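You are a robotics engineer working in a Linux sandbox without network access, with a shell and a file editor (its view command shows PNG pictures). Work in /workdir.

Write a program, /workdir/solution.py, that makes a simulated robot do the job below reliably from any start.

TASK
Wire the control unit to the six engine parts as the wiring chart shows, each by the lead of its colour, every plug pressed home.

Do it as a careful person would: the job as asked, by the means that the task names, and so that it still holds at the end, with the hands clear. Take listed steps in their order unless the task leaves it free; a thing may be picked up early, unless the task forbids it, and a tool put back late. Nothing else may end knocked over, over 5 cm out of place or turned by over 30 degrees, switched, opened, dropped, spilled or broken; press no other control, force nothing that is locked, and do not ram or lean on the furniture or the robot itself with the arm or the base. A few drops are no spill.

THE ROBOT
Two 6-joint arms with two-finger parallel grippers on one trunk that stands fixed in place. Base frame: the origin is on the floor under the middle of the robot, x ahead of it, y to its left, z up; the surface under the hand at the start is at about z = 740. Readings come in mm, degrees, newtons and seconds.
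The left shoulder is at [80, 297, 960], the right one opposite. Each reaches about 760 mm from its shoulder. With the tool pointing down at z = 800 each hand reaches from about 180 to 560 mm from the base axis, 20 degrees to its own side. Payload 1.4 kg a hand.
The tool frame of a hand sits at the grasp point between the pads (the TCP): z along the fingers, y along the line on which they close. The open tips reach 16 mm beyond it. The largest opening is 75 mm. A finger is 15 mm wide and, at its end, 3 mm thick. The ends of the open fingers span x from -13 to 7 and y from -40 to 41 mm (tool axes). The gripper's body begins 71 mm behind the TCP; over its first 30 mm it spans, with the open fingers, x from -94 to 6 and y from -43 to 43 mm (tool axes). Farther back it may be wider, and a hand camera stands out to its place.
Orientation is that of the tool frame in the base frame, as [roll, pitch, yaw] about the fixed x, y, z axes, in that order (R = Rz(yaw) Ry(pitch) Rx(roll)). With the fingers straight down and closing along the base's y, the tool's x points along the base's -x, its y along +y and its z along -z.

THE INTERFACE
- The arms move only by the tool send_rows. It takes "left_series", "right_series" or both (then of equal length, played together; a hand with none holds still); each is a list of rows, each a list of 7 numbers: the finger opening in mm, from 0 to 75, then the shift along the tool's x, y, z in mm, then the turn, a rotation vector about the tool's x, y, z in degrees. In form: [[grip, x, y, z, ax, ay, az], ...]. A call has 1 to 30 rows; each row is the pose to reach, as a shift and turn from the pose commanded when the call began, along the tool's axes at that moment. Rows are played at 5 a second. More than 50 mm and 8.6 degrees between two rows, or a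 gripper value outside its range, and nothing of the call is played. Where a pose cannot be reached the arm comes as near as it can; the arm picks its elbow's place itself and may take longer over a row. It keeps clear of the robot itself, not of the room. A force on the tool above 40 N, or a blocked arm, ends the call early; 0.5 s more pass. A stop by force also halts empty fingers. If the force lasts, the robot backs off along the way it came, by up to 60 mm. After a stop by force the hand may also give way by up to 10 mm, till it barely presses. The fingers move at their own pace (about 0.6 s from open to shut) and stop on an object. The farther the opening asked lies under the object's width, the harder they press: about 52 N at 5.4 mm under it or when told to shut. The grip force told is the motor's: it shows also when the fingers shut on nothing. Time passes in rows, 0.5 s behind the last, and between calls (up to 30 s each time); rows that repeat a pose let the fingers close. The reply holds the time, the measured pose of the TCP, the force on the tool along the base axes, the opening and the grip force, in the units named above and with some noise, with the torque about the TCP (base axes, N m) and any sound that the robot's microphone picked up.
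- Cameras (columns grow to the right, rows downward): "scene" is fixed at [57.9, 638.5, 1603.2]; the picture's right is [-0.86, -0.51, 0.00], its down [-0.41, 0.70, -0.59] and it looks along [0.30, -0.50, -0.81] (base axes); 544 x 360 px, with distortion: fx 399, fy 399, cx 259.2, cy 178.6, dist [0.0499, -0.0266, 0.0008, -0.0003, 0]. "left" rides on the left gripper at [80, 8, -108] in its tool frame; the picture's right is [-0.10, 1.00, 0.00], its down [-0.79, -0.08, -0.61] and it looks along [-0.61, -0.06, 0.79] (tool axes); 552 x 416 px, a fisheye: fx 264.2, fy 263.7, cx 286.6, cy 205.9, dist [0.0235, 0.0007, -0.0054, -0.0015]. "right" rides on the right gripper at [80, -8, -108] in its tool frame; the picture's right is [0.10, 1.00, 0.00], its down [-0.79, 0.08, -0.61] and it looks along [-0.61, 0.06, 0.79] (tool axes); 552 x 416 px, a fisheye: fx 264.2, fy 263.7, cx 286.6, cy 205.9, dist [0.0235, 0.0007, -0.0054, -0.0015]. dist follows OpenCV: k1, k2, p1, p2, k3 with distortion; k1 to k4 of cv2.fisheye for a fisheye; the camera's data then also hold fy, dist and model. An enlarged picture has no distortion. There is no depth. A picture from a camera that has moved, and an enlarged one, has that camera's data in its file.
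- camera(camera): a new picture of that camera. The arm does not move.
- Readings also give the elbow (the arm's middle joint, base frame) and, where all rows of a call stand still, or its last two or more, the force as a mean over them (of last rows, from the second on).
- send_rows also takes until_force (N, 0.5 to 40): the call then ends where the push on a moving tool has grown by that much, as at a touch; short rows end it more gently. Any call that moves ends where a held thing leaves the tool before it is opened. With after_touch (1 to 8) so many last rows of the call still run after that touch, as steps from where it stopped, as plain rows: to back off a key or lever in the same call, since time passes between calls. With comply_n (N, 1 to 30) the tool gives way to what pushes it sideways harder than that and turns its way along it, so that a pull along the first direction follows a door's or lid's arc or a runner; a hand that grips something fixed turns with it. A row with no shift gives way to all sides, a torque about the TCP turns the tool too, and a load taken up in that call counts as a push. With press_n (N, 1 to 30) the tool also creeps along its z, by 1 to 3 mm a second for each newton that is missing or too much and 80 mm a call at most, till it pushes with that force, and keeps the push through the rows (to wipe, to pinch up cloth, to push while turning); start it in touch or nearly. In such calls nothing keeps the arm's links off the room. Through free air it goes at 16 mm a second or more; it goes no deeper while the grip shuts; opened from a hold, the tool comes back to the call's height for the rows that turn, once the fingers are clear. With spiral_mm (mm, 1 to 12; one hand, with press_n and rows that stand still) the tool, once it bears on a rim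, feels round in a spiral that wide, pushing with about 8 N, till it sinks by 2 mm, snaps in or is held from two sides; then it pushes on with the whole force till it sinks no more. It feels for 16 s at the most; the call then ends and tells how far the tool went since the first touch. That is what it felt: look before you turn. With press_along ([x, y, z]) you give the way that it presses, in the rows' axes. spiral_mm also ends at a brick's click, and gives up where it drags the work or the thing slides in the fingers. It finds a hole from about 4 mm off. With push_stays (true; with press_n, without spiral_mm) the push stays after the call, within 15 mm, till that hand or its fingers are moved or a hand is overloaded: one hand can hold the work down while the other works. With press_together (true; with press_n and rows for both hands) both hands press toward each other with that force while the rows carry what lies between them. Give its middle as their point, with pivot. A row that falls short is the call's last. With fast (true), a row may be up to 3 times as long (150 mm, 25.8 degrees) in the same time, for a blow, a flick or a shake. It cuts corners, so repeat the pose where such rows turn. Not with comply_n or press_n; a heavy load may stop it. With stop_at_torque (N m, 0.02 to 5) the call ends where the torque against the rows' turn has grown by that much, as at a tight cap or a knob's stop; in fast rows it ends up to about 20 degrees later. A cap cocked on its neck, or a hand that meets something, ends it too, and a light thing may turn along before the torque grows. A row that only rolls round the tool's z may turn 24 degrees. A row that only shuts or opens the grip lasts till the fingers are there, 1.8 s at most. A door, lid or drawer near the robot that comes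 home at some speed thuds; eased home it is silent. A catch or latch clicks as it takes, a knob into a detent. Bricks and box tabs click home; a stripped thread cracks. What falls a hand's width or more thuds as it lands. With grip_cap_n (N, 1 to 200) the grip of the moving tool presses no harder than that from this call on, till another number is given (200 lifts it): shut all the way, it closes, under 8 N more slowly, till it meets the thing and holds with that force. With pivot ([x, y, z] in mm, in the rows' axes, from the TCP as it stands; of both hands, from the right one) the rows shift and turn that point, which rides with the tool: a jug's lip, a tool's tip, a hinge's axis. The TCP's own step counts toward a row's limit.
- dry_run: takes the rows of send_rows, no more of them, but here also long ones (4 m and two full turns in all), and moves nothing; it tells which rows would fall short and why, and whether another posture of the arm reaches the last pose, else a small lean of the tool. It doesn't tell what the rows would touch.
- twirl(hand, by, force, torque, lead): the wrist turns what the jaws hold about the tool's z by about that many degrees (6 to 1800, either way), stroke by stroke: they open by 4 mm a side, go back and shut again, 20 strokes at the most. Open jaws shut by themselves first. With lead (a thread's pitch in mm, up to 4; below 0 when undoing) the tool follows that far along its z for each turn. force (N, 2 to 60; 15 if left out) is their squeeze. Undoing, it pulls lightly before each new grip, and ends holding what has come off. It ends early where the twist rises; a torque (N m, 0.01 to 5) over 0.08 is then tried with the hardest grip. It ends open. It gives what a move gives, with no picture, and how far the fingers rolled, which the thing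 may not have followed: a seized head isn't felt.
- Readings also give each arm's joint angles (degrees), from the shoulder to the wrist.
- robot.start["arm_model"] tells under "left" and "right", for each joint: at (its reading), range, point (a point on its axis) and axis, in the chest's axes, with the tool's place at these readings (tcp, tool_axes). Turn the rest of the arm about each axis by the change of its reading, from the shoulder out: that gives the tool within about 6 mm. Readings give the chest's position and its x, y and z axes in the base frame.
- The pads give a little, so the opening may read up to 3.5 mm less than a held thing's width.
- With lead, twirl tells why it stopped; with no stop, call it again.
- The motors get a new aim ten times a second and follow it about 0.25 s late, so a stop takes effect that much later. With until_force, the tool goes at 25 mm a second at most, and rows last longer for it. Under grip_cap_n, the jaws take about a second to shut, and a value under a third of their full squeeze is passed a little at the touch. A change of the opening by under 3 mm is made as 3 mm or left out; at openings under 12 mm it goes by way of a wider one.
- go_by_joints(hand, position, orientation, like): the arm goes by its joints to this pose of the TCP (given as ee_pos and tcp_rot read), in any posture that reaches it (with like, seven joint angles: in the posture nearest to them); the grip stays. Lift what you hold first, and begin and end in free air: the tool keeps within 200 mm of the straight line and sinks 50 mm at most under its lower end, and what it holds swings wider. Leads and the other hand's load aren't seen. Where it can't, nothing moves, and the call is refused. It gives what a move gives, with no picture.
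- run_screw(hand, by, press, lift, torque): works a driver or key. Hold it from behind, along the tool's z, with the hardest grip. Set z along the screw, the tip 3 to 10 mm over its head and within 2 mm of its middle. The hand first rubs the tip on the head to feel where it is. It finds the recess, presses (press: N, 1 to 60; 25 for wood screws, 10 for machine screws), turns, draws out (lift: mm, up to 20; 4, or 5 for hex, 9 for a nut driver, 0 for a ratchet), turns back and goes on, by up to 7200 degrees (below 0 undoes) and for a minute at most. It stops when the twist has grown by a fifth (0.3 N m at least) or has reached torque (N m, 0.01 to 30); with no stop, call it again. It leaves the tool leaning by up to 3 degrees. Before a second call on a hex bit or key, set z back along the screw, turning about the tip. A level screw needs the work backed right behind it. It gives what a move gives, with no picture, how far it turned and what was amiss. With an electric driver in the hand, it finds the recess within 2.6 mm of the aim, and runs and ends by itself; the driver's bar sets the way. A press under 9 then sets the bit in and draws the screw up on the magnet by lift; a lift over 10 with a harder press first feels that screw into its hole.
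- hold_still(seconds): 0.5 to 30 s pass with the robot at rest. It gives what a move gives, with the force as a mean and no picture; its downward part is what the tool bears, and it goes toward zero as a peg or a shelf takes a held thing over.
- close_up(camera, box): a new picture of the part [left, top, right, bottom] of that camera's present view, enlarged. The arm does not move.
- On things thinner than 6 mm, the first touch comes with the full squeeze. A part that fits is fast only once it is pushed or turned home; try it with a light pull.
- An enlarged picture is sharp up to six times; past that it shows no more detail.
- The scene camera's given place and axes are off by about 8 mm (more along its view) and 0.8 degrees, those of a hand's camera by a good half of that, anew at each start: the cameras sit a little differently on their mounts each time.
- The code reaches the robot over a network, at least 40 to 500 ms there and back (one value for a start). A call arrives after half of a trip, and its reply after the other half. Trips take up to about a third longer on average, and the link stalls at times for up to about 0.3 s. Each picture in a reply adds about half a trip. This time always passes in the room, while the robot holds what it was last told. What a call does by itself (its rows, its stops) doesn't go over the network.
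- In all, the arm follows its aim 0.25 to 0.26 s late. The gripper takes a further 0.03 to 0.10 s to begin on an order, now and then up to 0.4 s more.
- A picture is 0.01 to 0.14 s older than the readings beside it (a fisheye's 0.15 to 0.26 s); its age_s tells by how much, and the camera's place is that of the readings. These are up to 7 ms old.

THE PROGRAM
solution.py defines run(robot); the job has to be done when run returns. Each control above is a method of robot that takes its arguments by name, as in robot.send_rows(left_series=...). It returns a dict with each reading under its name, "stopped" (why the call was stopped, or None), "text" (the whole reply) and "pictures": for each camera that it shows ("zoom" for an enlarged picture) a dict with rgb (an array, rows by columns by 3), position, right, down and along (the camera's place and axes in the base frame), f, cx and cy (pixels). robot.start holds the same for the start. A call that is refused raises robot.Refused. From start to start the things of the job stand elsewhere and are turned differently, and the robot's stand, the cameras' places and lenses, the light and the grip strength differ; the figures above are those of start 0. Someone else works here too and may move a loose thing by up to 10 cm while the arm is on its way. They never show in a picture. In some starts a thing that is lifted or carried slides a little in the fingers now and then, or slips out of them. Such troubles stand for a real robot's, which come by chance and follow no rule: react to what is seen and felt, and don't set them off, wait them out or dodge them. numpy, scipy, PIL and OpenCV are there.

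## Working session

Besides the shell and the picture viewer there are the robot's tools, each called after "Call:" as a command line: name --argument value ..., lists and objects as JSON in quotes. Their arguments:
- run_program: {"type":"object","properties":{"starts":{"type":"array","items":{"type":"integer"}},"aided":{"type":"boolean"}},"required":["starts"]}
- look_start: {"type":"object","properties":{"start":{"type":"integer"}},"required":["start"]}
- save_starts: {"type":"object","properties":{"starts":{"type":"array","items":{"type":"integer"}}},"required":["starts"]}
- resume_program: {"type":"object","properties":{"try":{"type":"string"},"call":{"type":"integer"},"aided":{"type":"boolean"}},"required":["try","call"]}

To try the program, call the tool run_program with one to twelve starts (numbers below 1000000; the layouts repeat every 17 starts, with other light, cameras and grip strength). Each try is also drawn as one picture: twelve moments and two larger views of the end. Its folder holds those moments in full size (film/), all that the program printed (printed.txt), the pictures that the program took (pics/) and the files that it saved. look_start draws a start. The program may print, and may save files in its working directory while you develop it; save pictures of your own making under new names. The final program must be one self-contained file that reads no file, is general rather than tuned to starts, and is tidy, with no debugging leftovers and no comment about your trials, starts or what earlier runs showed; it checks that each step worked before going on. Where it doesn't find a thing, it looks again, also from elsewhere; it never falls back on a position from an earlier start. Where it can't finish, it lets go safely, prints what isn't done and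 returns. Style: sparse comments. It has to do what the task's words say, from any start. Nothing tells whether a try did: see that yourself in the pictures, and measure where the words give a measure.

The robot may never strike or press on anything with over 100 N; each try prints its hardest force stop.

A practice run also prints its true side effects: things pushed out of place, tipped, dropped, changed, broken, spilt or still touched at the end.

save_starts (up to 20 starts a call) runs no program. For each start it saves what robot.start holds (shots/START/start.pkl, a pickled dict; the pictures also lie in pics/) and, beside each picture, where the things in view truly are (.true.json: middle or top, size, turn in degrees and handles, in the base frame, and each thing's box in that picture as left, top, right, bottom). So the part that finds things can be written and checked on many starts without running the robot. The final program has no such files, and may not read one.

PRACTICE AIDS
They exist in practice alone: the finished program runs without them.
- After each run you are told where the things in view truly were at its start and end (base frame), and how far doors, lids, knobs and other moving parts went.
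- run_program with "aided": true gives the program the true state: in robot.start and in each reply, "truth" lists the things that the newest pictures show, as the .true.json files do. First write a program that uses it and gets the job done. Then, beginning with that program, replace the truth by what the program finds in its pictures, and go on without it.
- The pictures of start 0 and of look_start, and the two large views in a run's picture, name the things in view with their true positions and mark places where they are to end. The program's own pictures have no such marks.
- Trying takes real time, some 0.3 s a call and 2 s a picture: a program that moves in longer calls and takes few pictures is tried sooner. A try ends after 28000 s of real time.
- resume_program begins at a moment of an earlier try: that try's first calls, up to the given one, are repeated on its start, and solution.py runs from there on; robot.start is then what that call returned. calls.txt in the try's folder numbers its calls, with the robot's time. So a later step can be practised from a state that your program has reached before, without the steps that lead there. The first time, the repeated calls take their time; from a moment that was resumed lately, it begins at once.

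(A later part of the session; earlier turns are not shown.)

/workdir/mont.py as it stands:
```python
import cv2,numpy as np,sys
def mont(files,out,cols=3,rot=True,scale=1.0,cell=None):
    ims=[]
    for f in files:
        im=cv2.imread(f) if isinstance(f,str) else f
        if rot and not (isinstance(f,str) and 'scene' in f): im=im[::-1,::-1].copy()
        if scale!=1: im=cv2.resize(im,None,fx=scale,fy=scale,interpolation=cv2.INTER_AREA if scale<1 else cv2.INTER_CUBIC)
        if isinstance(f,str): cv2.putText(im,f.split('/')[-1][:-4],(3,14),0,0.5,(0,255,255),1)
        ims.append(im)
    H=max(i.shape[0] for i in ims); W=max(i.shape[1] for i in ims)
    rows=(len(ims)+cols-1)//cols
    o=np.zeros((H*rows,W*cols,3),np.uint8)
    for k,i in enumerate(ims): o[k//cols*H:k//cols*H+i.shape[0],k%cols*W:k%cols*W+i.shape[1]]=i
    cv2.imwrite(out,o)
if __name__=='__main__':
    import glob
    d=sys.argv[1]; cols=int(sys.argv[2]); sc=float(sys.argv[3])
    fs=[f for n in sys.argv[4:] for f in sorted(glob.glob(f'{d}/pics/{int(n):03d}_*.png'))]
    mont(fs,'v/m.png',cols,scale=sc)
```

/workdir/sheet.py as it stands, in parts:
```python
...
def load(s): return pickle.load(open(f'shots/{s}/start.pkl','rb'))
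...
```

View /workdir/v/m.png

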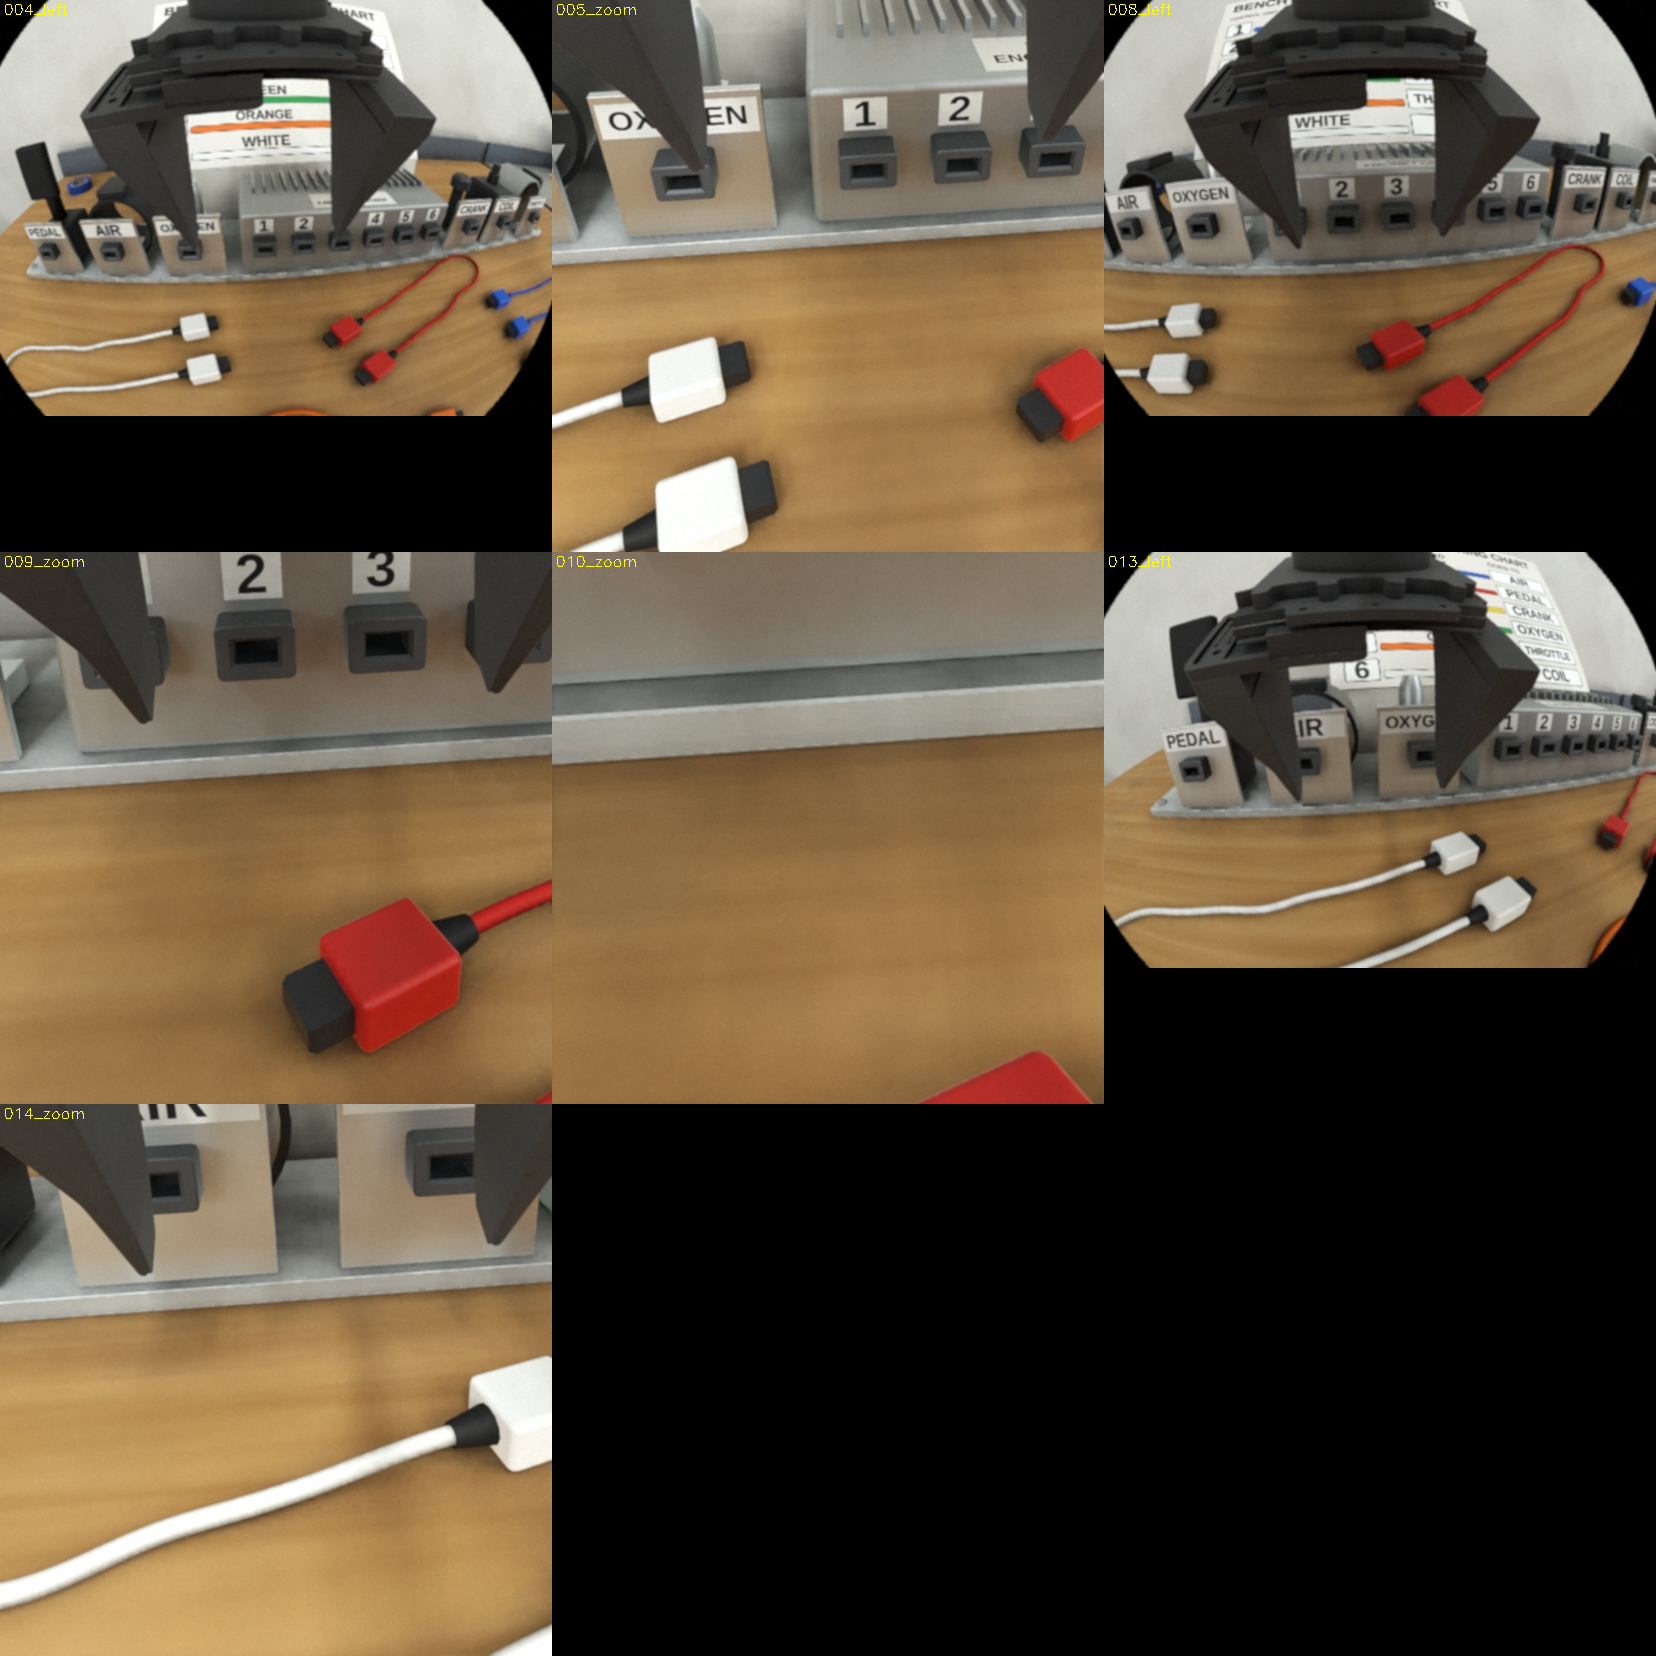

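```bash
cd /workdir; mkdir -p src; cat > src/base.py <<'E'
import numpy as np, cv2, time, pickle
from scipy.spatial.transform import Rotation as Rot

def rotv(v):
    return cv2.Rodrigues(np.asarray(v, float))[0]
def rvec(R):
    return Rot.from_matrix(R).as_rotvec()
def frame(R=np.eye(3), p=(0,0,0)):
    T=np.eye(4); T[:3,:3]=R; T[:3,3]=p; return T
def inv(T):
    return frame(T[:3,:3].T, -T[:3,:3].T@T[:3,3])
def ori(yaw,tilt):
    return rotv([0,0,np.radians(yaw)])@rotv([0,-np.radians(tilt),0])@np.diag([-1.,1,-1])
def tcp(r,h):
    return frame(Rot.from_euler('xyz',r[h+'_tcp_rot'],degrees=True).as_matrix(), r[h+'_ee_pos'])
J=[0,1,3,4,5,6]
class Kin:
    def __init__(s,start,h):
        m=start['arm_model'][h]; c=np.array(start['chest position'])
        c=np.array([0,0,960.])
        s.q0=np.radians(m['at'])[J]; s.lim=np.radians(m['range'])[J]
        s.pt=np.array(m['point'])[J]+c; ax=np.array(m['axis'])[J]; s.ax=ax/np.linalg.norm(ax,axis=1)[:,None]
        u,_,vt=np.linalg.svd(np.array(m['tool_axes']).T)
        s.T0=frame(u@vt,np.array(m['tcp'])+c)
    def fk(s,q,full=False):
        R=np.eye(3); t=np.zeros(3); P=[];A=[]
        for a,p,d in zip(s.ax,s.pt,q-s.q0):
            P.append(R@p+t); A.append(R@a)
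            Ri=rotv(a*d); t=t+R@(p-Ri@p); R=R@Ri
        T=frame(R,t)@s.T0
        return (T,np.array(P),np.array(A)) if full else T
    def jac(s,q):
        T,P,A=s.fk(q,True)
        return T,np.vstack([np.cross(A,T[:3,3]-P).T,A.T])
    def ik(s,T,q):
        q=q.copy()
        for _ in range(40):
            C,Jm=s.jac(q)
            e=np.r_[T[:3,3]-C[:3,3],200*rvec(T[:3,:3]@C[:3,:3].T)]
            if np.linalg.norm(e)<0.02: return q
            Jm[3:]*=200
            d=np.linalg.solve(Jm.T@Jm+100*np.eye(6),Jm.T@e)
            q+=d*min(1,0.5/np.abs(d).max())
        return None
E
cat > t1.py <<'E'
import sys; sys.path.insert(0,'src')
from base import *
st=pickle.load(open('shots/0/start.pkl','rb'))
log=pickle.load(open('runs/003_start0/log.pkl','rb'))
for h in ['left','right']:
    k=Kin(st,h)
    for r in log:
        if h+'_ee_pos' in r:
            q=np.radians(r[h+'_joint angles'])[J]; T=k.fk(q); M=tcp(r,h)
            print(h,np.round(T[:3,3]-M[:3,3],1),np.round(np.degrees(rvec(T[:3,:3]@M[:3,:3].T)),2))
print(log[-1].keys(), log[1].keys()); print(log[1]['truth'][:2], log[3].get('truth'))
k=Kin(st,'left')
np.set_printoptions(suppress=True,linewidth=200)
for p in [(230,340,750),(300,100,750),(400,300,750),(450,-100,750),(520,450,780),(560,0,780),(500,-150,780)]:
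  for tilt in [0,20,35]:
    s=''
    for yaw in range(-150,151,30):
        az=np.degrees(np.arctan2(p[1]-300,p[0]-60))
        q=k.ik(frame(ori(yaw,tilt),p),np.radians([-az,40,100,45,90,yaw-az]))
        if q is None: s+='   x  '; continue
        m=np.degrees(np.minimum(q-k.lim[:,0],k.lim[:,1]-q)); s+=f'{m.min():4.0f}/{m.argmin()}'
    print(p,tilt,s)
E
python3 t1.py
```

```text
left [-0.5 -0.  -0.1] [-0.01 -0.01 -0.11]
left [ 0.1  0.1 -0.1] [ 0.06 -0.   -0.01]
left [-0.4  0.3 -0.7] [ 0.04  0.08 -0.03]
left [-0.   0.1 -0. ] [-0.01  0.02  0.05]
right [-0.1  0.   0.1] [-0.04 -0.03 -0.  ]
right [0.1 0.3 0.2] [ 0.05 -0.01 -0.  ]
right [0.2 0.  0.3] [ 0.05 -0.11 -0.  ]
right [-0.   0.1 -0.1] [ 0.03 -0.01 -0.  ]
dict_keys(['stopped', 'text', '1.90 times; it has an f, cx and cy of its own', 'truth', 'pictures']) dict_keys(['stopped', 'text', 'time_s', 'left_ee_pos', 'left_tcp_rot', 'left_force', 'left_ft_torque', 'left_width', 'left_gripper_force', 'left_joint angles', 'left_elbow', 'right_ee_pos', 'right_tcp_rot', 'right_force', 'right_ft_torque', 'right_width', 'right_gripper_force', 'right_joint angles', 'right_elbow', "right joints allow a turn about the tool's z of", 'chest position', 'chest axes', 'truth', 'pictures'])
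[{'name': 'blue lead', 'centre': [372.0, -159.0, 743.0], 'corners': [[355.0, -51.0, 747.0], [350.0, -252.0, 742.0], [384.0, -250.0, 742.0], [401.0, -53.0, 747.0]], 'top_z': 747.0}, {'name': 'blue plug', 'centre': [356.0, -31.0, 747.0], 'size': [20.0, 14.0, 44.0], 'yaw': -3.0, 'tilt': 90, 'foot_top_z': [740.0, 754.0]}] [{'name': 'blue lead', 'centre': [372.0, -159.0, 743.0], 'corners': [[355.0, -51.0, 747.0], [350.0, -252.0, 742.0], [384.0, -250.0, 742.0], [401.0, -53.0, 747.0]], 'top_z': 747.0}, {'name': 'blue plug', 'centre': [356.0, -31.0, 747.0], 'size': [20.0, 14.0, 44.0], 'yaw': -3.0, 'tilt': 90, 'foot_top_z': [740.0, 754.0]}, {'name': 'blue plug', 'centre': [402.0, -33.0, 747.0], 'size': [20.0, 14.0, 44.0], 'yaw': -3.0, 'tilt': 90, 'foot_top_z': [740.0, 754.0]}, {'name': 'red lead', 'centre': [444.0, 46.0, 743.0], 'corners': [[422.0, 155.0, 747.0], [380.0, 137.0, 747.0], [464.0, -46.0, 742.0], [493.0, -35.0, 742.0]], 'top_z': 747.0}, {'name': 'red plug', 'centre': [372.0, 155.0, 747.0], 'size': [20.0, 14.0, 44.0], 'yaw': 23.0, 'tilt': 90, 'foot_top_z': [740.0, 754.0]}, {'name': 'red plug', 'centre': [414.0, 173.0, 747.0], 'size': [20.0, 14.0, 44.0], 'yaw': 23.0, 'tilt': 90, 'foot_top_z': [740.0, 754.0]}, {'name': 'yellow lead', 'centre': [289.0, -153.0, 743.0], 'corners': [[311.0, -45.0, 747.0], [265.0, -45.0, 747.0], [271.0, -239.0, 742.0], [306.0, -245.0, 742.0]], 'top_z': 747.0}, {'name': 'yellow plug', 'centre': [265.0, -25.0, 747.0], 'size': [20.0, 14.0, 44.0], 'yaw': 0.0, 'tilt': 90, 'foot_top_z': [740.0, 754.0]}, {'name': 'yellow plug', 'centre': [311.0, -25.0, 747.0], 'size': [20.0, 14.0, 44.0], 'yaw': 0.0, 'tilt': 90, 'foot_top_z': [740.0, 754.0]}, {'name': 'green lead', 'centre': [248.0, 459.0, 743.0], 'corners': [[249.0, 550.0, 742.0], [214.0, 542.0, 742.0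], [243.0, 349.0, 747.0], [288.0, 356.0, 747.0]], 'top_z': 747.0}, {'name': 'green plug', 'centre': [246.0, 329.0, 747.0], 'size': [20.0, 14.0, 44.0], 'yaw': -171.0, 'tilt': 90, 'foot_top_z': [740.0, 754.0]}, {'name': 'green plug', 'centre': [291.0, 336.0, 747.0], 'size': [20.0, 14.0, 44.0], 'yaw': -171.0, 'tilt': 90, 'foot_top_z': [740.0, 754.0]}, {'name': 'orange lead', 'centre': [279.0, 235.0, 743.0], 'corners': [[284.0, 314.0, 742.0], [205.0, 240.0, 742.0], [307.0, 140.0, 747.0], [347.0, 225.0, 742.0]], 'top_z': 747.0}, {'name': 'orange plug', 'centre': [258.0, 128.0, 747.0], 'size': [20.0, 14.0, 44.0], 'yaw': 170.0, 'tilt': 90, 'foot_top_z': [740.0, 754.0]}, {'name': 'orange plug', 'centre': [304.0, 120.0, 747.0], 'size': [20.0, 14.0, 44.0], 'yaw': 170.0, 'tilt': 90, 'foot_top_z': [740.0, 754.0]}, {'name': 'white lead', 'centre': [377.0, 429.0, 743.0], 'corners': [[368.0, 520.0, 742.0], [334.0, 509.0, 742.0], [382.0, 319.0, 747.0], [427.0, 330.0, 747.0]], 'top_z': 747.0}]
(230, 340, 750) 0  -40/5  -3/5  16/2  21/2  25/2  27/2  27/2  24/2  20/2  15/2  -7/5
(230, 340, 750) 20  -47/5 -21/5   9/5  15/2  10/2   8/2   8/2  11/2  15/2   5/5 -24/5
(230, 340, 750) 35  -52/5 -32/5  -8/5  15/2   2/2  -6/2  -5/2   4/2  17/2 -11/5 -34/5
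(300, 100, 750) 0   16/5  46/5  59/2  58/3  57/3  59/3  55/5  26/5  -5/5 -39/5 -73/5
(300, 100, 750) 20    4/5  35/5  44/2  41/2  40/2  43/2  47/5  15/5 -16/5 -44/5 -71/5
(300, 100, 750) 35   -7/5  27/5  35/2  26/2  25/2  31/2  39/5   4/5 -25/5 -48/5 -69/5
(400, 300, 750) 0  -28/5   5/5  35/5  56/3  54/3  53/3  54/3  56/3  35/5   5/5 -28/5
(400, 300, 750) 20  -35/5  -6/5  25/5  53/2  49/2  47/2  49/2  53/2  25/5  -6/5 -35/5
(400, 300, 750) 35  -41/5 -16/5  16/5  46/2  35/2  31/2  35/2  46/2  16/5 -16/5 -41/5
(450, -100, 750) 0    x     x     x     x     x     x     x     x   -14/5 -47/5 -79/5
(450, -100, 750) 20    x     x    29/2  41/2  40/2  28/2   x     x     x     x     x  
(450, -100, 750) 35    x     x    55/1  60/1  60/1  54/1   x     x     x     x     x  
(520, 450, 780) 0  -49/5 -16/5  15/5  27/3  20/3  14/3  14/3  19/3  26/3  21/5 -10/5
(520, 450, 780) 20  -51/5 -23/5   7/5  35/3  49/3  57/3  58/3  51/3  38/3  13/5 -17/5
(520, 450, 780) 35    x     x    -1/5  34/5  60/4  73/2  72/2  63/4  42/5   6/5   x  
(560, 0, 780) 0    x     x     x     x     x     x     x     x     x     x     x  
(560, 0, 780) 20    x     x     x     x     x     x     x     x     x     x     x  
(560, 0, 780) 35    x     x    15/2  56/1  59/1  55/1   x     x     x     x     x  
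(500, -150, 780) 0    x     x     x     x     x     x     x     x     x     x     x  
(500, -150, 780) 20    x     x     x     x     x     x     x     x     x     x     x  
(500, -150, 780) 35    x     x     x    25/2  24/2   x     x     x     x     x     x  
```

Call:
save_starts --starts '[17,34,51,1000,5003,77777,123456,999999,500001,250013,18,35]'

```text
shots/17: start.pkl, pics/000_scene.true.json, pics/000_right.true.json, pics/000_left.true.json
shots/34: start.pkl, pics/000_scene.true.json, pics/000_right.true.json, pics/000_left.true.json
shots/51: start.pkl, pics/000_scene.true.json, pics/000_right.true.json, pics/000_left.true.json
shots/1000: start.pkl, pics/000_scene.true.json, pics/000_right.true.json, pics/000_left.true.json
shots/5003: start.pkl, pics/000_scene.true.json, pics/000_right.true.json, pics/000_left.true.json
shots/77777: start.pkl, pics/000_scene.true.json, pics/000_right.true.json, pics/000_left.true.json
shots/123456: start.pkl, pics/000_scene.true.json, pics/000_right.true.json, pics/000_left.true.json
shots/999999: start.pkl, pics/000_scene.true.json, pics/000_right.true.json, pics/000_left.true.json
shots/500001: start.pkl, pics/000_scene.true.json, pics/000_right.true.json, pics/000_left.true.json
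shots/250013: start.pkl, pics/000_scene.true.json, pics/000_right.true.json, pics/000_left.true.json
shots/18: start.pkl, pics/000_scene.true.json, pics/000_right.true.json, pics/000_left.true.json
shots/35: start.pkl, pics/000_scene.true.json, pics/000_right.true.json, pics/000_left.true.json
```

```bash
cd /workdir; python3 - <<'E'
import cv2,numpy as np
from mont import mont
ims=[]
for s in [17, 34, 51, 1000, 5003, 77777, 123456, 999999, 500001, 250013, 18, 35]:
    im=cv2.imread(f'shots/{s}/pics/000_scene.png')[:, :400].copy(); cv2.putText(im,f'{s} ({s%17})',(5,350),0,0.7,(0,255,255),2); ims.append(im)
mont(ims,'v/m.png',4,rot=False)
E
cat > src/exp1.py <<'E'
def run(robot):
    st={'r':robot.start}; log=[]
    cmd={h:tcp(robot.start,h) for h in ('left','right')}
    def move(h,p,R,g,hold=1):
        T=frame(R,p); D=inv(cmd[h])@T
        d=D[:3,3]; rv=np.degrees(rvec(D[:3,:3]))
        n=int(max(np.linalg.norm(d)/30,np.linalg.norm(rv)/7,1))+1
        rows=[[g,*(d*k/n),*(rv*k/n)] for k in range(1,n+1)]
        rows+=[rows[-1]]*hold
        st['r']=r=robot.send_rows(**{h+'_series':rows}); cmd[h]=T
        M=tcp(r,h)
        print('move',h,p,n,r['stopped'],np.round(M[:3,3]-p,1),np.round(np.degrees(rvec(M[:3,:3]@R.T)),1),r[h+'_force'],r[h+'_joint angles'])
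    def snap(c,box=None):
        r=robot.camera(camera=c) if box is None else robot.close_up(camera=c,box=box)
        log.append(dict(hand=c,read={k:v for k,v in st['r'].items() if k!='pictures'},pic=list(r['pictures'].values())[0],box=box,cmd=cmd[c].copy()))
    move('right',[265,-300,999],ori(0,0),75)
    for h,ys in (('left',[440,340,240,140,40]),('right',[-280,-180,-80,20,120])):
        move(h,[400,ys[0],900],ori(0,30),75)
        for y in ys:
            move(h,[455,y,850],ori(0,52),75); snap(h); snap(h,[200,40,380,200])
        for y in ys[::-1]:
            move(h,[440,y,900],ori(0,35),75); snap(h); snap(h,[200,60,380,220])
        for y,yaw in zip(ys[1:4],(30,-30,30)):
            move(h,[450,y,850],ori(yaw,45),75); snap(h); snap(h,[200,50,380,210])
        s=1 if h=='left' else -1
        move(h,[300,s*300,950],ori(0,0),75)
    pickle.dump(log,open('log.pkl','wb'))
E
cat src/base.py src/exp1.py > solution.py
```

```text
(no output)
```

View /workdir/v/m.png

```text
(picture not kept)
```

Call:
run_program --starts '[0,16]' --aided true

```text
start 0: the program ran to its end; ended at 88 s after 83 calls; force stops 0; side effects: none; picture: runs/005_start0/film.png
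truly, at the start (base frame, mm): blue lead middle [372.0, -159.0, 743.0]; blue plug middle [356.0, -31.0, 747.0], turned -3.0 degrees; blue plug middle [402.0, -33.0, 747.0], turned -3.0 degrees; red lead middle [444.0, 46.0, 743.0]; red plug middle [372.0, 155.0, 747.0], turned 23.0 degrees; red plug middle [414.0, 173.0, 747.0], turned 23.0 degrees; yellow lead middle [289.0, -153.0, 743.0]; yellow plug middle [265.0, -25.0, 747.0], turned 0.0 degrees; yellow plug middle [311.0, -25.0, 747.0], turned 0.0 degrees; green lead middle [248.0, 459.0, 743.0]; green plug middle [246.0, 329.0, 747.0], turned -171.0 degrees; green plug middle [291.0, 336.0, 747.0], turned -171.0 degrees; orange lead middle [279.0, 235.0, 743.0]; orange plug middle [258.0, 128.0, 747.0], turned 170.0 degrees; orange plug middle [304.0, 120.0, 747.0], turned 170.0 degrees; white lead middle [377.0, 429.0, 743.0]
truly, at the end (base frame, mm): blue lead middle [372.0, -159.0, 743.0]; blue plug middle [356.0, -31.0, 747.0], turned -3.0 degrees; blue plug middle [402.0, -33.0, 747.0], turned -3.0 degrees; red lead middle [444.0, 46.0, 743.0]; red plug middle [372.0, 155.0, 747.0], turned 23.0 degrees; red plug middle [414.0, 173.0, 747.0], turned 23.0 degrees; yellow lead middle [289.0, -153.0, 743.0]; yellow plug middle [265.0, -25.0, 747.0], turned 0.0 degrees; yellow plug middle [311.0, -25.0, 747.0], turned 0.0 degrees; green lead middle [248.0, 459.0, 743.0]; green plug middle [246.0, 329.0, 747.0], turned -171.0 degrees; green plug middle [291.0, 336.0, 747.0], turned -171.0 degrees; orange lead middle [279.0, 235.0, 743.0]; orange plug middle [258.0, 128.0, 747.0], turned 170.0 degrees; orange plug middle [304.0, 120.0, 747.0], turned 170.0 degrees; white lead middle [377.0, 429.0,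 743.0]
4 -0.5  0.3] [-2.6, -2.1, -0.4] [-23.4, 11.4, 0.0, 114.4, 20.9, 77.1, -19.4]
move left [450, 340, 850] 5 None [2.3 1.  4.4] [ 0.  -0.5 -0.2] [1.3, 1.0, 1.5] [0.3, 11.5, 0.0, 131.7, -4.5, 110.8, 22.3]
move left [450, 240, 850] 9 None [-1.6  1.8  2.5] [-0.1 -0.4  0.6] [-2.4, 0.5, 0.5] [2.8, 11.1, 0.0, 133.1, -6.4, 71.5, -19.4]
move left [450, 140, 850] 9 None [-0.6  1.9  2.5] [-0.6 -0.1 -0.3] [-1.0, 1.7, -0.1] [32.5, 23.7, 0.0, 111.9, 19.1, 128.3, 53.6]
move left [300, 300, 950] 9 None [-2.2  0.3 -3.1] [0.3 0.6 0.2] [0.1, -0.2, -1.2] [0.1, 3.2, 0.0, 109.0, 68.4, 90.3, 0.3]
move right [400, -280, 900] 6 None [ 1.9 -1.5  5.3] [ 0.2 -0.6  0.3] [-0.4, -0.6, 1.8] [3.5, 0.5, 0.0, 124.1, 24.9, 91.5, 2.8]
move right [455, -280, 850] 4 None [ 2.9 -0.5  4.3] [ 0.5 -0.5  0. ] [0.2, -0.4, 2.0] [3.6, 9.4, 0.0, 141.5, -23.4, 92.5, 2.5]
move right [455, -180, 850] 4 None [-1.4 -1.4  0.6] [ 0.2 -0.3  0.4] [-1.7, -0.9, 0.4] [22.1, 13.3, 0.0, 136.8, -20.3, 106.9, 13.9]
move right [455, -80, 850] 4 None [-0.6 -1.4  1.6] [ 0.4 -0.2  0.5] [-1.4, -1.7, 0.4] [36.8, 21.9, 0.0, 122.9, -10.9, 117.7, 24.6]
move right [455, 20, 850] 4 None [-0.3 -0.9  3.1] [ 0.5 -0.   0.4] [-1.5, -2.4, 0.8] [47.5, 33.9, 0.0, 101.8, 3.0, 125.0, 33.7]
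move right [455, 120, 850] 4 None [ 1.3 -2.8  4.5] [0.6 0.1 0.4] [-2.0, -4.8, 1.5] [54.8, 50.3, 0.0, 71.3, 21.4, 129.5, 41.0]
move right [440, 120, 900] 3 None [-0.6 -0.9  5.5] [ 0.2 -0.7  0.5] [-4.3, -6.1, -1.2] [52.7, 59.0, 0.0, 36.2, 61.0, 117.3, 46.5]
move right [440, 20, 900] 4 None [-0.4  0.5 -6.1] [-0.6  0.3 -0.2] [2.4, 4.0, 0.6] [45.1, 36.2, 0.0, 79.1, 39.1, 114.3, 39.6]
move right [440, -80, 900] 4 None [-0.8  0.4 -3.6] [-0.4  0.4 -0.2] [2.9, 2.7, 1.1] [34.6, 21.3, 0.0, 101.7, 27.7, 109.2, 29.6]
move right [440, -180, 900] 4 None [-0.2  0.4 -1.9] [-0.2  0.5 -0.2] [2.8, 1.4, 0.4] [20.6, 11.2, 0.0, 115.1, 21.1, 101.8, 17.2]
move right [440, -280, 900] 4 None [-0.4  2.6 -2.6] [-0.1  0.6 -0.3] [1.4, 0.1, -0.6] [4.1, 6.6, 0.0, 121.0, 18.2, 92.5, 3.5]
move right [450, -180, 850] 5 None [ 4.  -1.9  4.8] [-0.3 -0.4 -0.8] [-0.7, -1.0, 1.0] [13.6, 13.2, 0.0, 130.2, -7.6, 79.3, -11.4]
move right [450, -80, 850] 9 None [-0.8  0.   1.9] [0.3 0.  0.2] [0.1, -1.1, -0.3] [39.8, 31.9, 0.0, 98.5, 30.3, 131.2, 62.5]
move right [450, 20, 850] 9 None [-0.5 -1.5  2. ] [ 0.1  0.  -0.7] [-1.5, -2.0, 0.4] [41.3, 30.3, 0.0, 105.7, -0.3, 98.4, 8.6]
move right [300, -300, 950] 13 None [-0.6  2.4 -3.3] [ 0.2  0.7 -0. ] [-0.4, 0.3, -1.8] [0.4, 3.7, 0.0, 108.5, 68.5, 89.8, 0.4]

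start 16: the program ran to its end; ended at 62 s after 83 calls; force stops 0; side effects: none; picture: runs/005_start16/film.png
truly, at the start (base frame, mm): blue lead middle [394.0, -216.0, 743.0]; blue plug middle [346.0, -94.0, 747.0], turned 11.0 degrees; blue plug middle [392.0, -86.0, 747.0], turned 11.0 degrees; red lead middle [348.0, 79.0, 743.0]; red plug middle [321.0, 208.0, 747.0], turned -3.0 degrees; red plug middle [367.0, 206.0, 747.0], turned -3.0 degrees; yellow lead middle [315.0, -152.0, 743.0]; yellow plug middle [276.0, -30.0, 747.0], turned 12.0 degrees; yellow plug middle [321.0, -20.0, 747.0], turned 12.0 degrees; green lead middle [258.0, 471.0, 743.0]; green plug middle [258.0, 341.0, 747.0], turned -170.0 degrees; green plug middle [303.0, 349.0, 747.0], turned -170.0 degrees; orange lead middle [278.0, 186.0, 743.0]; orange plug middle [240.0, 64.0, 747.0], turned 168.0 degrees; orange plug middle [285.0, 54.0, 747.0], turned 168.0 degrees; white lead middle [462.0, 447.0, 743.0]
truly, at the end (base frame, mm): blue lead middle [394.0, -216.0, 743.0]; blue plug middle [346.0, -94.0, 747.0], turned 11.0 degrees; blue plug middle [392.0, -86.0, 747.0], turned 11.0 degrees; red lead middle [348.0, 79.0, 743.0]; red plug middle [321.0, 208.0, 747.0], turned -3.0 degrees; red plug middle [367.0, 206.0, 747.0], turned -3.0 degrees; yellow lead middle [315.0, -152.0, 743.0]; yellow plug middle [276.0, -30.0, 747.0], turned 12.0 degrees; yellow plug middle [321.0, -20.0, 747.0], turned 12.0 degrees; green lead middle [258.0, 471.0, 743.0]; green plug middle [258.0, 341.0, 747.0], turned -170.0 degrees; green plug middle [303.0, 349.0, 747.0], turned -170.0 degrees; orange lead middle [278.0, 186.0, 743.0]; orange plug middle [240.0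, 64.0, 747.0], turned 168.0 degrees; orange plug middle [285.0, 54.0, 747.0], turned 168.0 degrees; white lead middle [462.0, 447.0, 743.0]
 -0.4  0.4] [-3.3, -2.5, -1.3] [-23.6, 11.7, 0.0, 114.5, 20.6, 77.0, -19.4]
move left [450, 340, 850] 5 None [ 0.9 -1.9  3.6] [-0.  -0.4 -0.6] [1.2, -0.2, 0.3] [0.8, 11.4, 0.0, 132.2, -4.8, 110.8, 22.3]
move left [450, 240, 850] 9 None [-1.2  0.9  1.7] [-0.  -0.5  0.7] [-2.1, 0.7, 1.0] [3.1, 11.3, 0.0, 133.3, -6.9, 71.8, -19.2]
move left [450, 140, 850] 9 None [-2.2  0.7  1.7] [-0.2 -0.1 -0.3] [-3.1, 2.0, 0.9] [32.8, 23.8, 0.0, 112.0, 19.2, 128.7, 53.7]
move left [300, 300, 950] 9 None [-0.4  0.4 -5.5] [ 0.3  0.5 -0. ] [1.3, 0.0, -0.8] [0.0, 3.6, 0.0, 109.1, 67.8, 90.3, 0.1]
move right [400, -280, 900] 6 None [1.6 0.4 4.7] [ 0.2 -0.4  0.3] [-0.1, -0.6, 0.6] [3.8, 0.7, 0.0, 123.9, 25.1, 91.6, 3.1]
move right [455, -280, 850] 4 None [3.1 1.9 5.3] [ 0.7 -0.2 -0.1] [0.5, -0.5, 0.3] [3.9, 9.3, 0.0, 141.1, -22.6, 92.6, 3.0]
move right [455, -180, 850] 4 None [-0.8 -1.   1.7] [ 0.3 -0.2  0.5] [-2.1, -1.8, 0.8] [22.0, 13.2, 0.0, 136.5, -20.0, 106.7, 13.8]
move right [455, -80, 850] 4 None [-0.2 -3.5  3.2] [ 0.4 -0.   0.4] [-2.9, -2.6, 0.1] [36.5, 21.5, 0.0, 122.9, -10.5, 117.5, 24.4]
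move right [455, 20, 850] 4 None [-1.  -0.9  2. ] [0.5 0.1 0.4] [-2.6, -4.2, 1.0] [47.5, 34.0, 0.0, 101.9, 2.9, 125.0, 33.8]
move right [455, 120, 850] 4 None [ 0.4 -0.9  3.3] [ 0.6 -0.   0.4] [-2.2, -4.5, 0.6] [55.1, 50.7, 0.0, 70.9, 21.6, 129.7, 41.2]
move right [440, 120, 900] 3 None [-0.5  0.1  6.9] [-0.1 -1.   0.4] [-3.9, -3.8, -0.7] [52.9, 59.6, 0.0, 34.7, 61.9, 117.8, 46.4]
move right [440, 20, 900] 4 None [-1.5 -0.5 -5.5] [-0.9  0.1 -0.3] [2.9, 3.4, 0.0] [45.2, 35.9, 0.0, 79.5, 39.0, 114.6, 39.6]
move right [440, -80, 900] 4 None [-1.3  0.7 -2. ] [-0.7  0.2 -0.4] [2.2, 2.4, 0.0] [34.9, 21.1, 0.0, 101.6, 27.9, 109.7, 29.8]
move right [440, -180, 900] 4 None [ 0.   0.8 -2.2] [-0.4  0.5 -0.6] [1.9, 2.5, 1.0] [20.8, 11.4, 0.0, 114.9, 21.2, 102.3, 17.7]
move right [440, -280, 900] 4 None [-1.3  1.6 -3.7] [-0.2  0.7 -0.6] [2.3, 0.4, 0.3] [4.1, 6.6, 0.0, 121.1, 18.2, 92.8, 3.7]
move right [450, -180, 850] 5 None [ 1.7 -2.8  4.7] [-0.2 -0.4 -1. ] [1.4, -0.3, 1.4] [13.6, 12.9, 0.0, 130.7, -7.8, 79.3, -11.2]
move right [450, -80, 850] 9 None [-1.3 -1.7  2.2] [ 0.7 -0.1  0.6] [-1.5, -3.5, -0.4] [39.6, 31.2, 0.0, 99.8, 29.0, 130.9, 61.8]
move right [450, 20, 850] 9 None [-2.3 -3.7  0.9] [ 0.1  0.2 -0.8] [-2.3, -1.4, 1.1] [41.2, 29.9, 0.0, 106.6, -0.7, 98.3, 8.6]
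move right [300, -300, 950] 13 None [-1.3  2.4 -3.5] [ 0.1  0.6 -0.3] [-0.6, 0.0, -1.4] [0.5, 3.4, 0.0, 108.8, 68.4, 89.9, 0.7]
```

```bash
cd /workdir; ls -l --time-style=full-iso runs/*/printed.txt runs/*/pics/000_left.png
```

```text
-rw-r--r-- 1 agent agent 285489 1970-01-01 00:00:00.000000000 +0000 runs/002_start1/pics/000_left.png
-rw-r--r-- 1 agent agent 310022 1970-01-01 00:00:00.000000000 +0000 runs/003_start0/pics/000_left.png
-rw-r--r-- 1 agent agent   6588 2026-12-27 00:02:48.222143708 +0000 runs/003_start0/printed.txt
-rw-r--r-- 1 agent agent 310022 1970-01-01 00:00:00.000000000 +0000 runs/005_start0/pics/000_left.png
-rw-r--r-- 1 agent agent   3941 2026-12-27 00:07:26.266131221 +0000 runs/005_start0/printed.txt
-rw-r--r-- 1 agent agent 275959 1970-01-01 00:00:00.000000000 +0000 runs/005_start16/pics/000_left.png
-rw-r--r-- 1 agent agent   3951 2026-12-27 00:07:21.550131433 +0000 runs/005_start16/printed.txt
```

```bash
cd /workdir; python3 - <<'E'
import pickle,cv2,numpy as np
from mont import mont
log=pickle.load(open('runs/005_start0/log.pkl','rb'))
ims=[]
for i in [1,3,5,7,27,29,31,11,0]:
    im=log[i]['pic']['rgb'][::-1,::-1,::-1].copy(); cv2.putText(im,str(i),(5,20),0,0.7,(0,255,255),2); ims.append(im)
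mont(ims,'v/m.png',3,rot=False)
E
```

```text
(no output)
```

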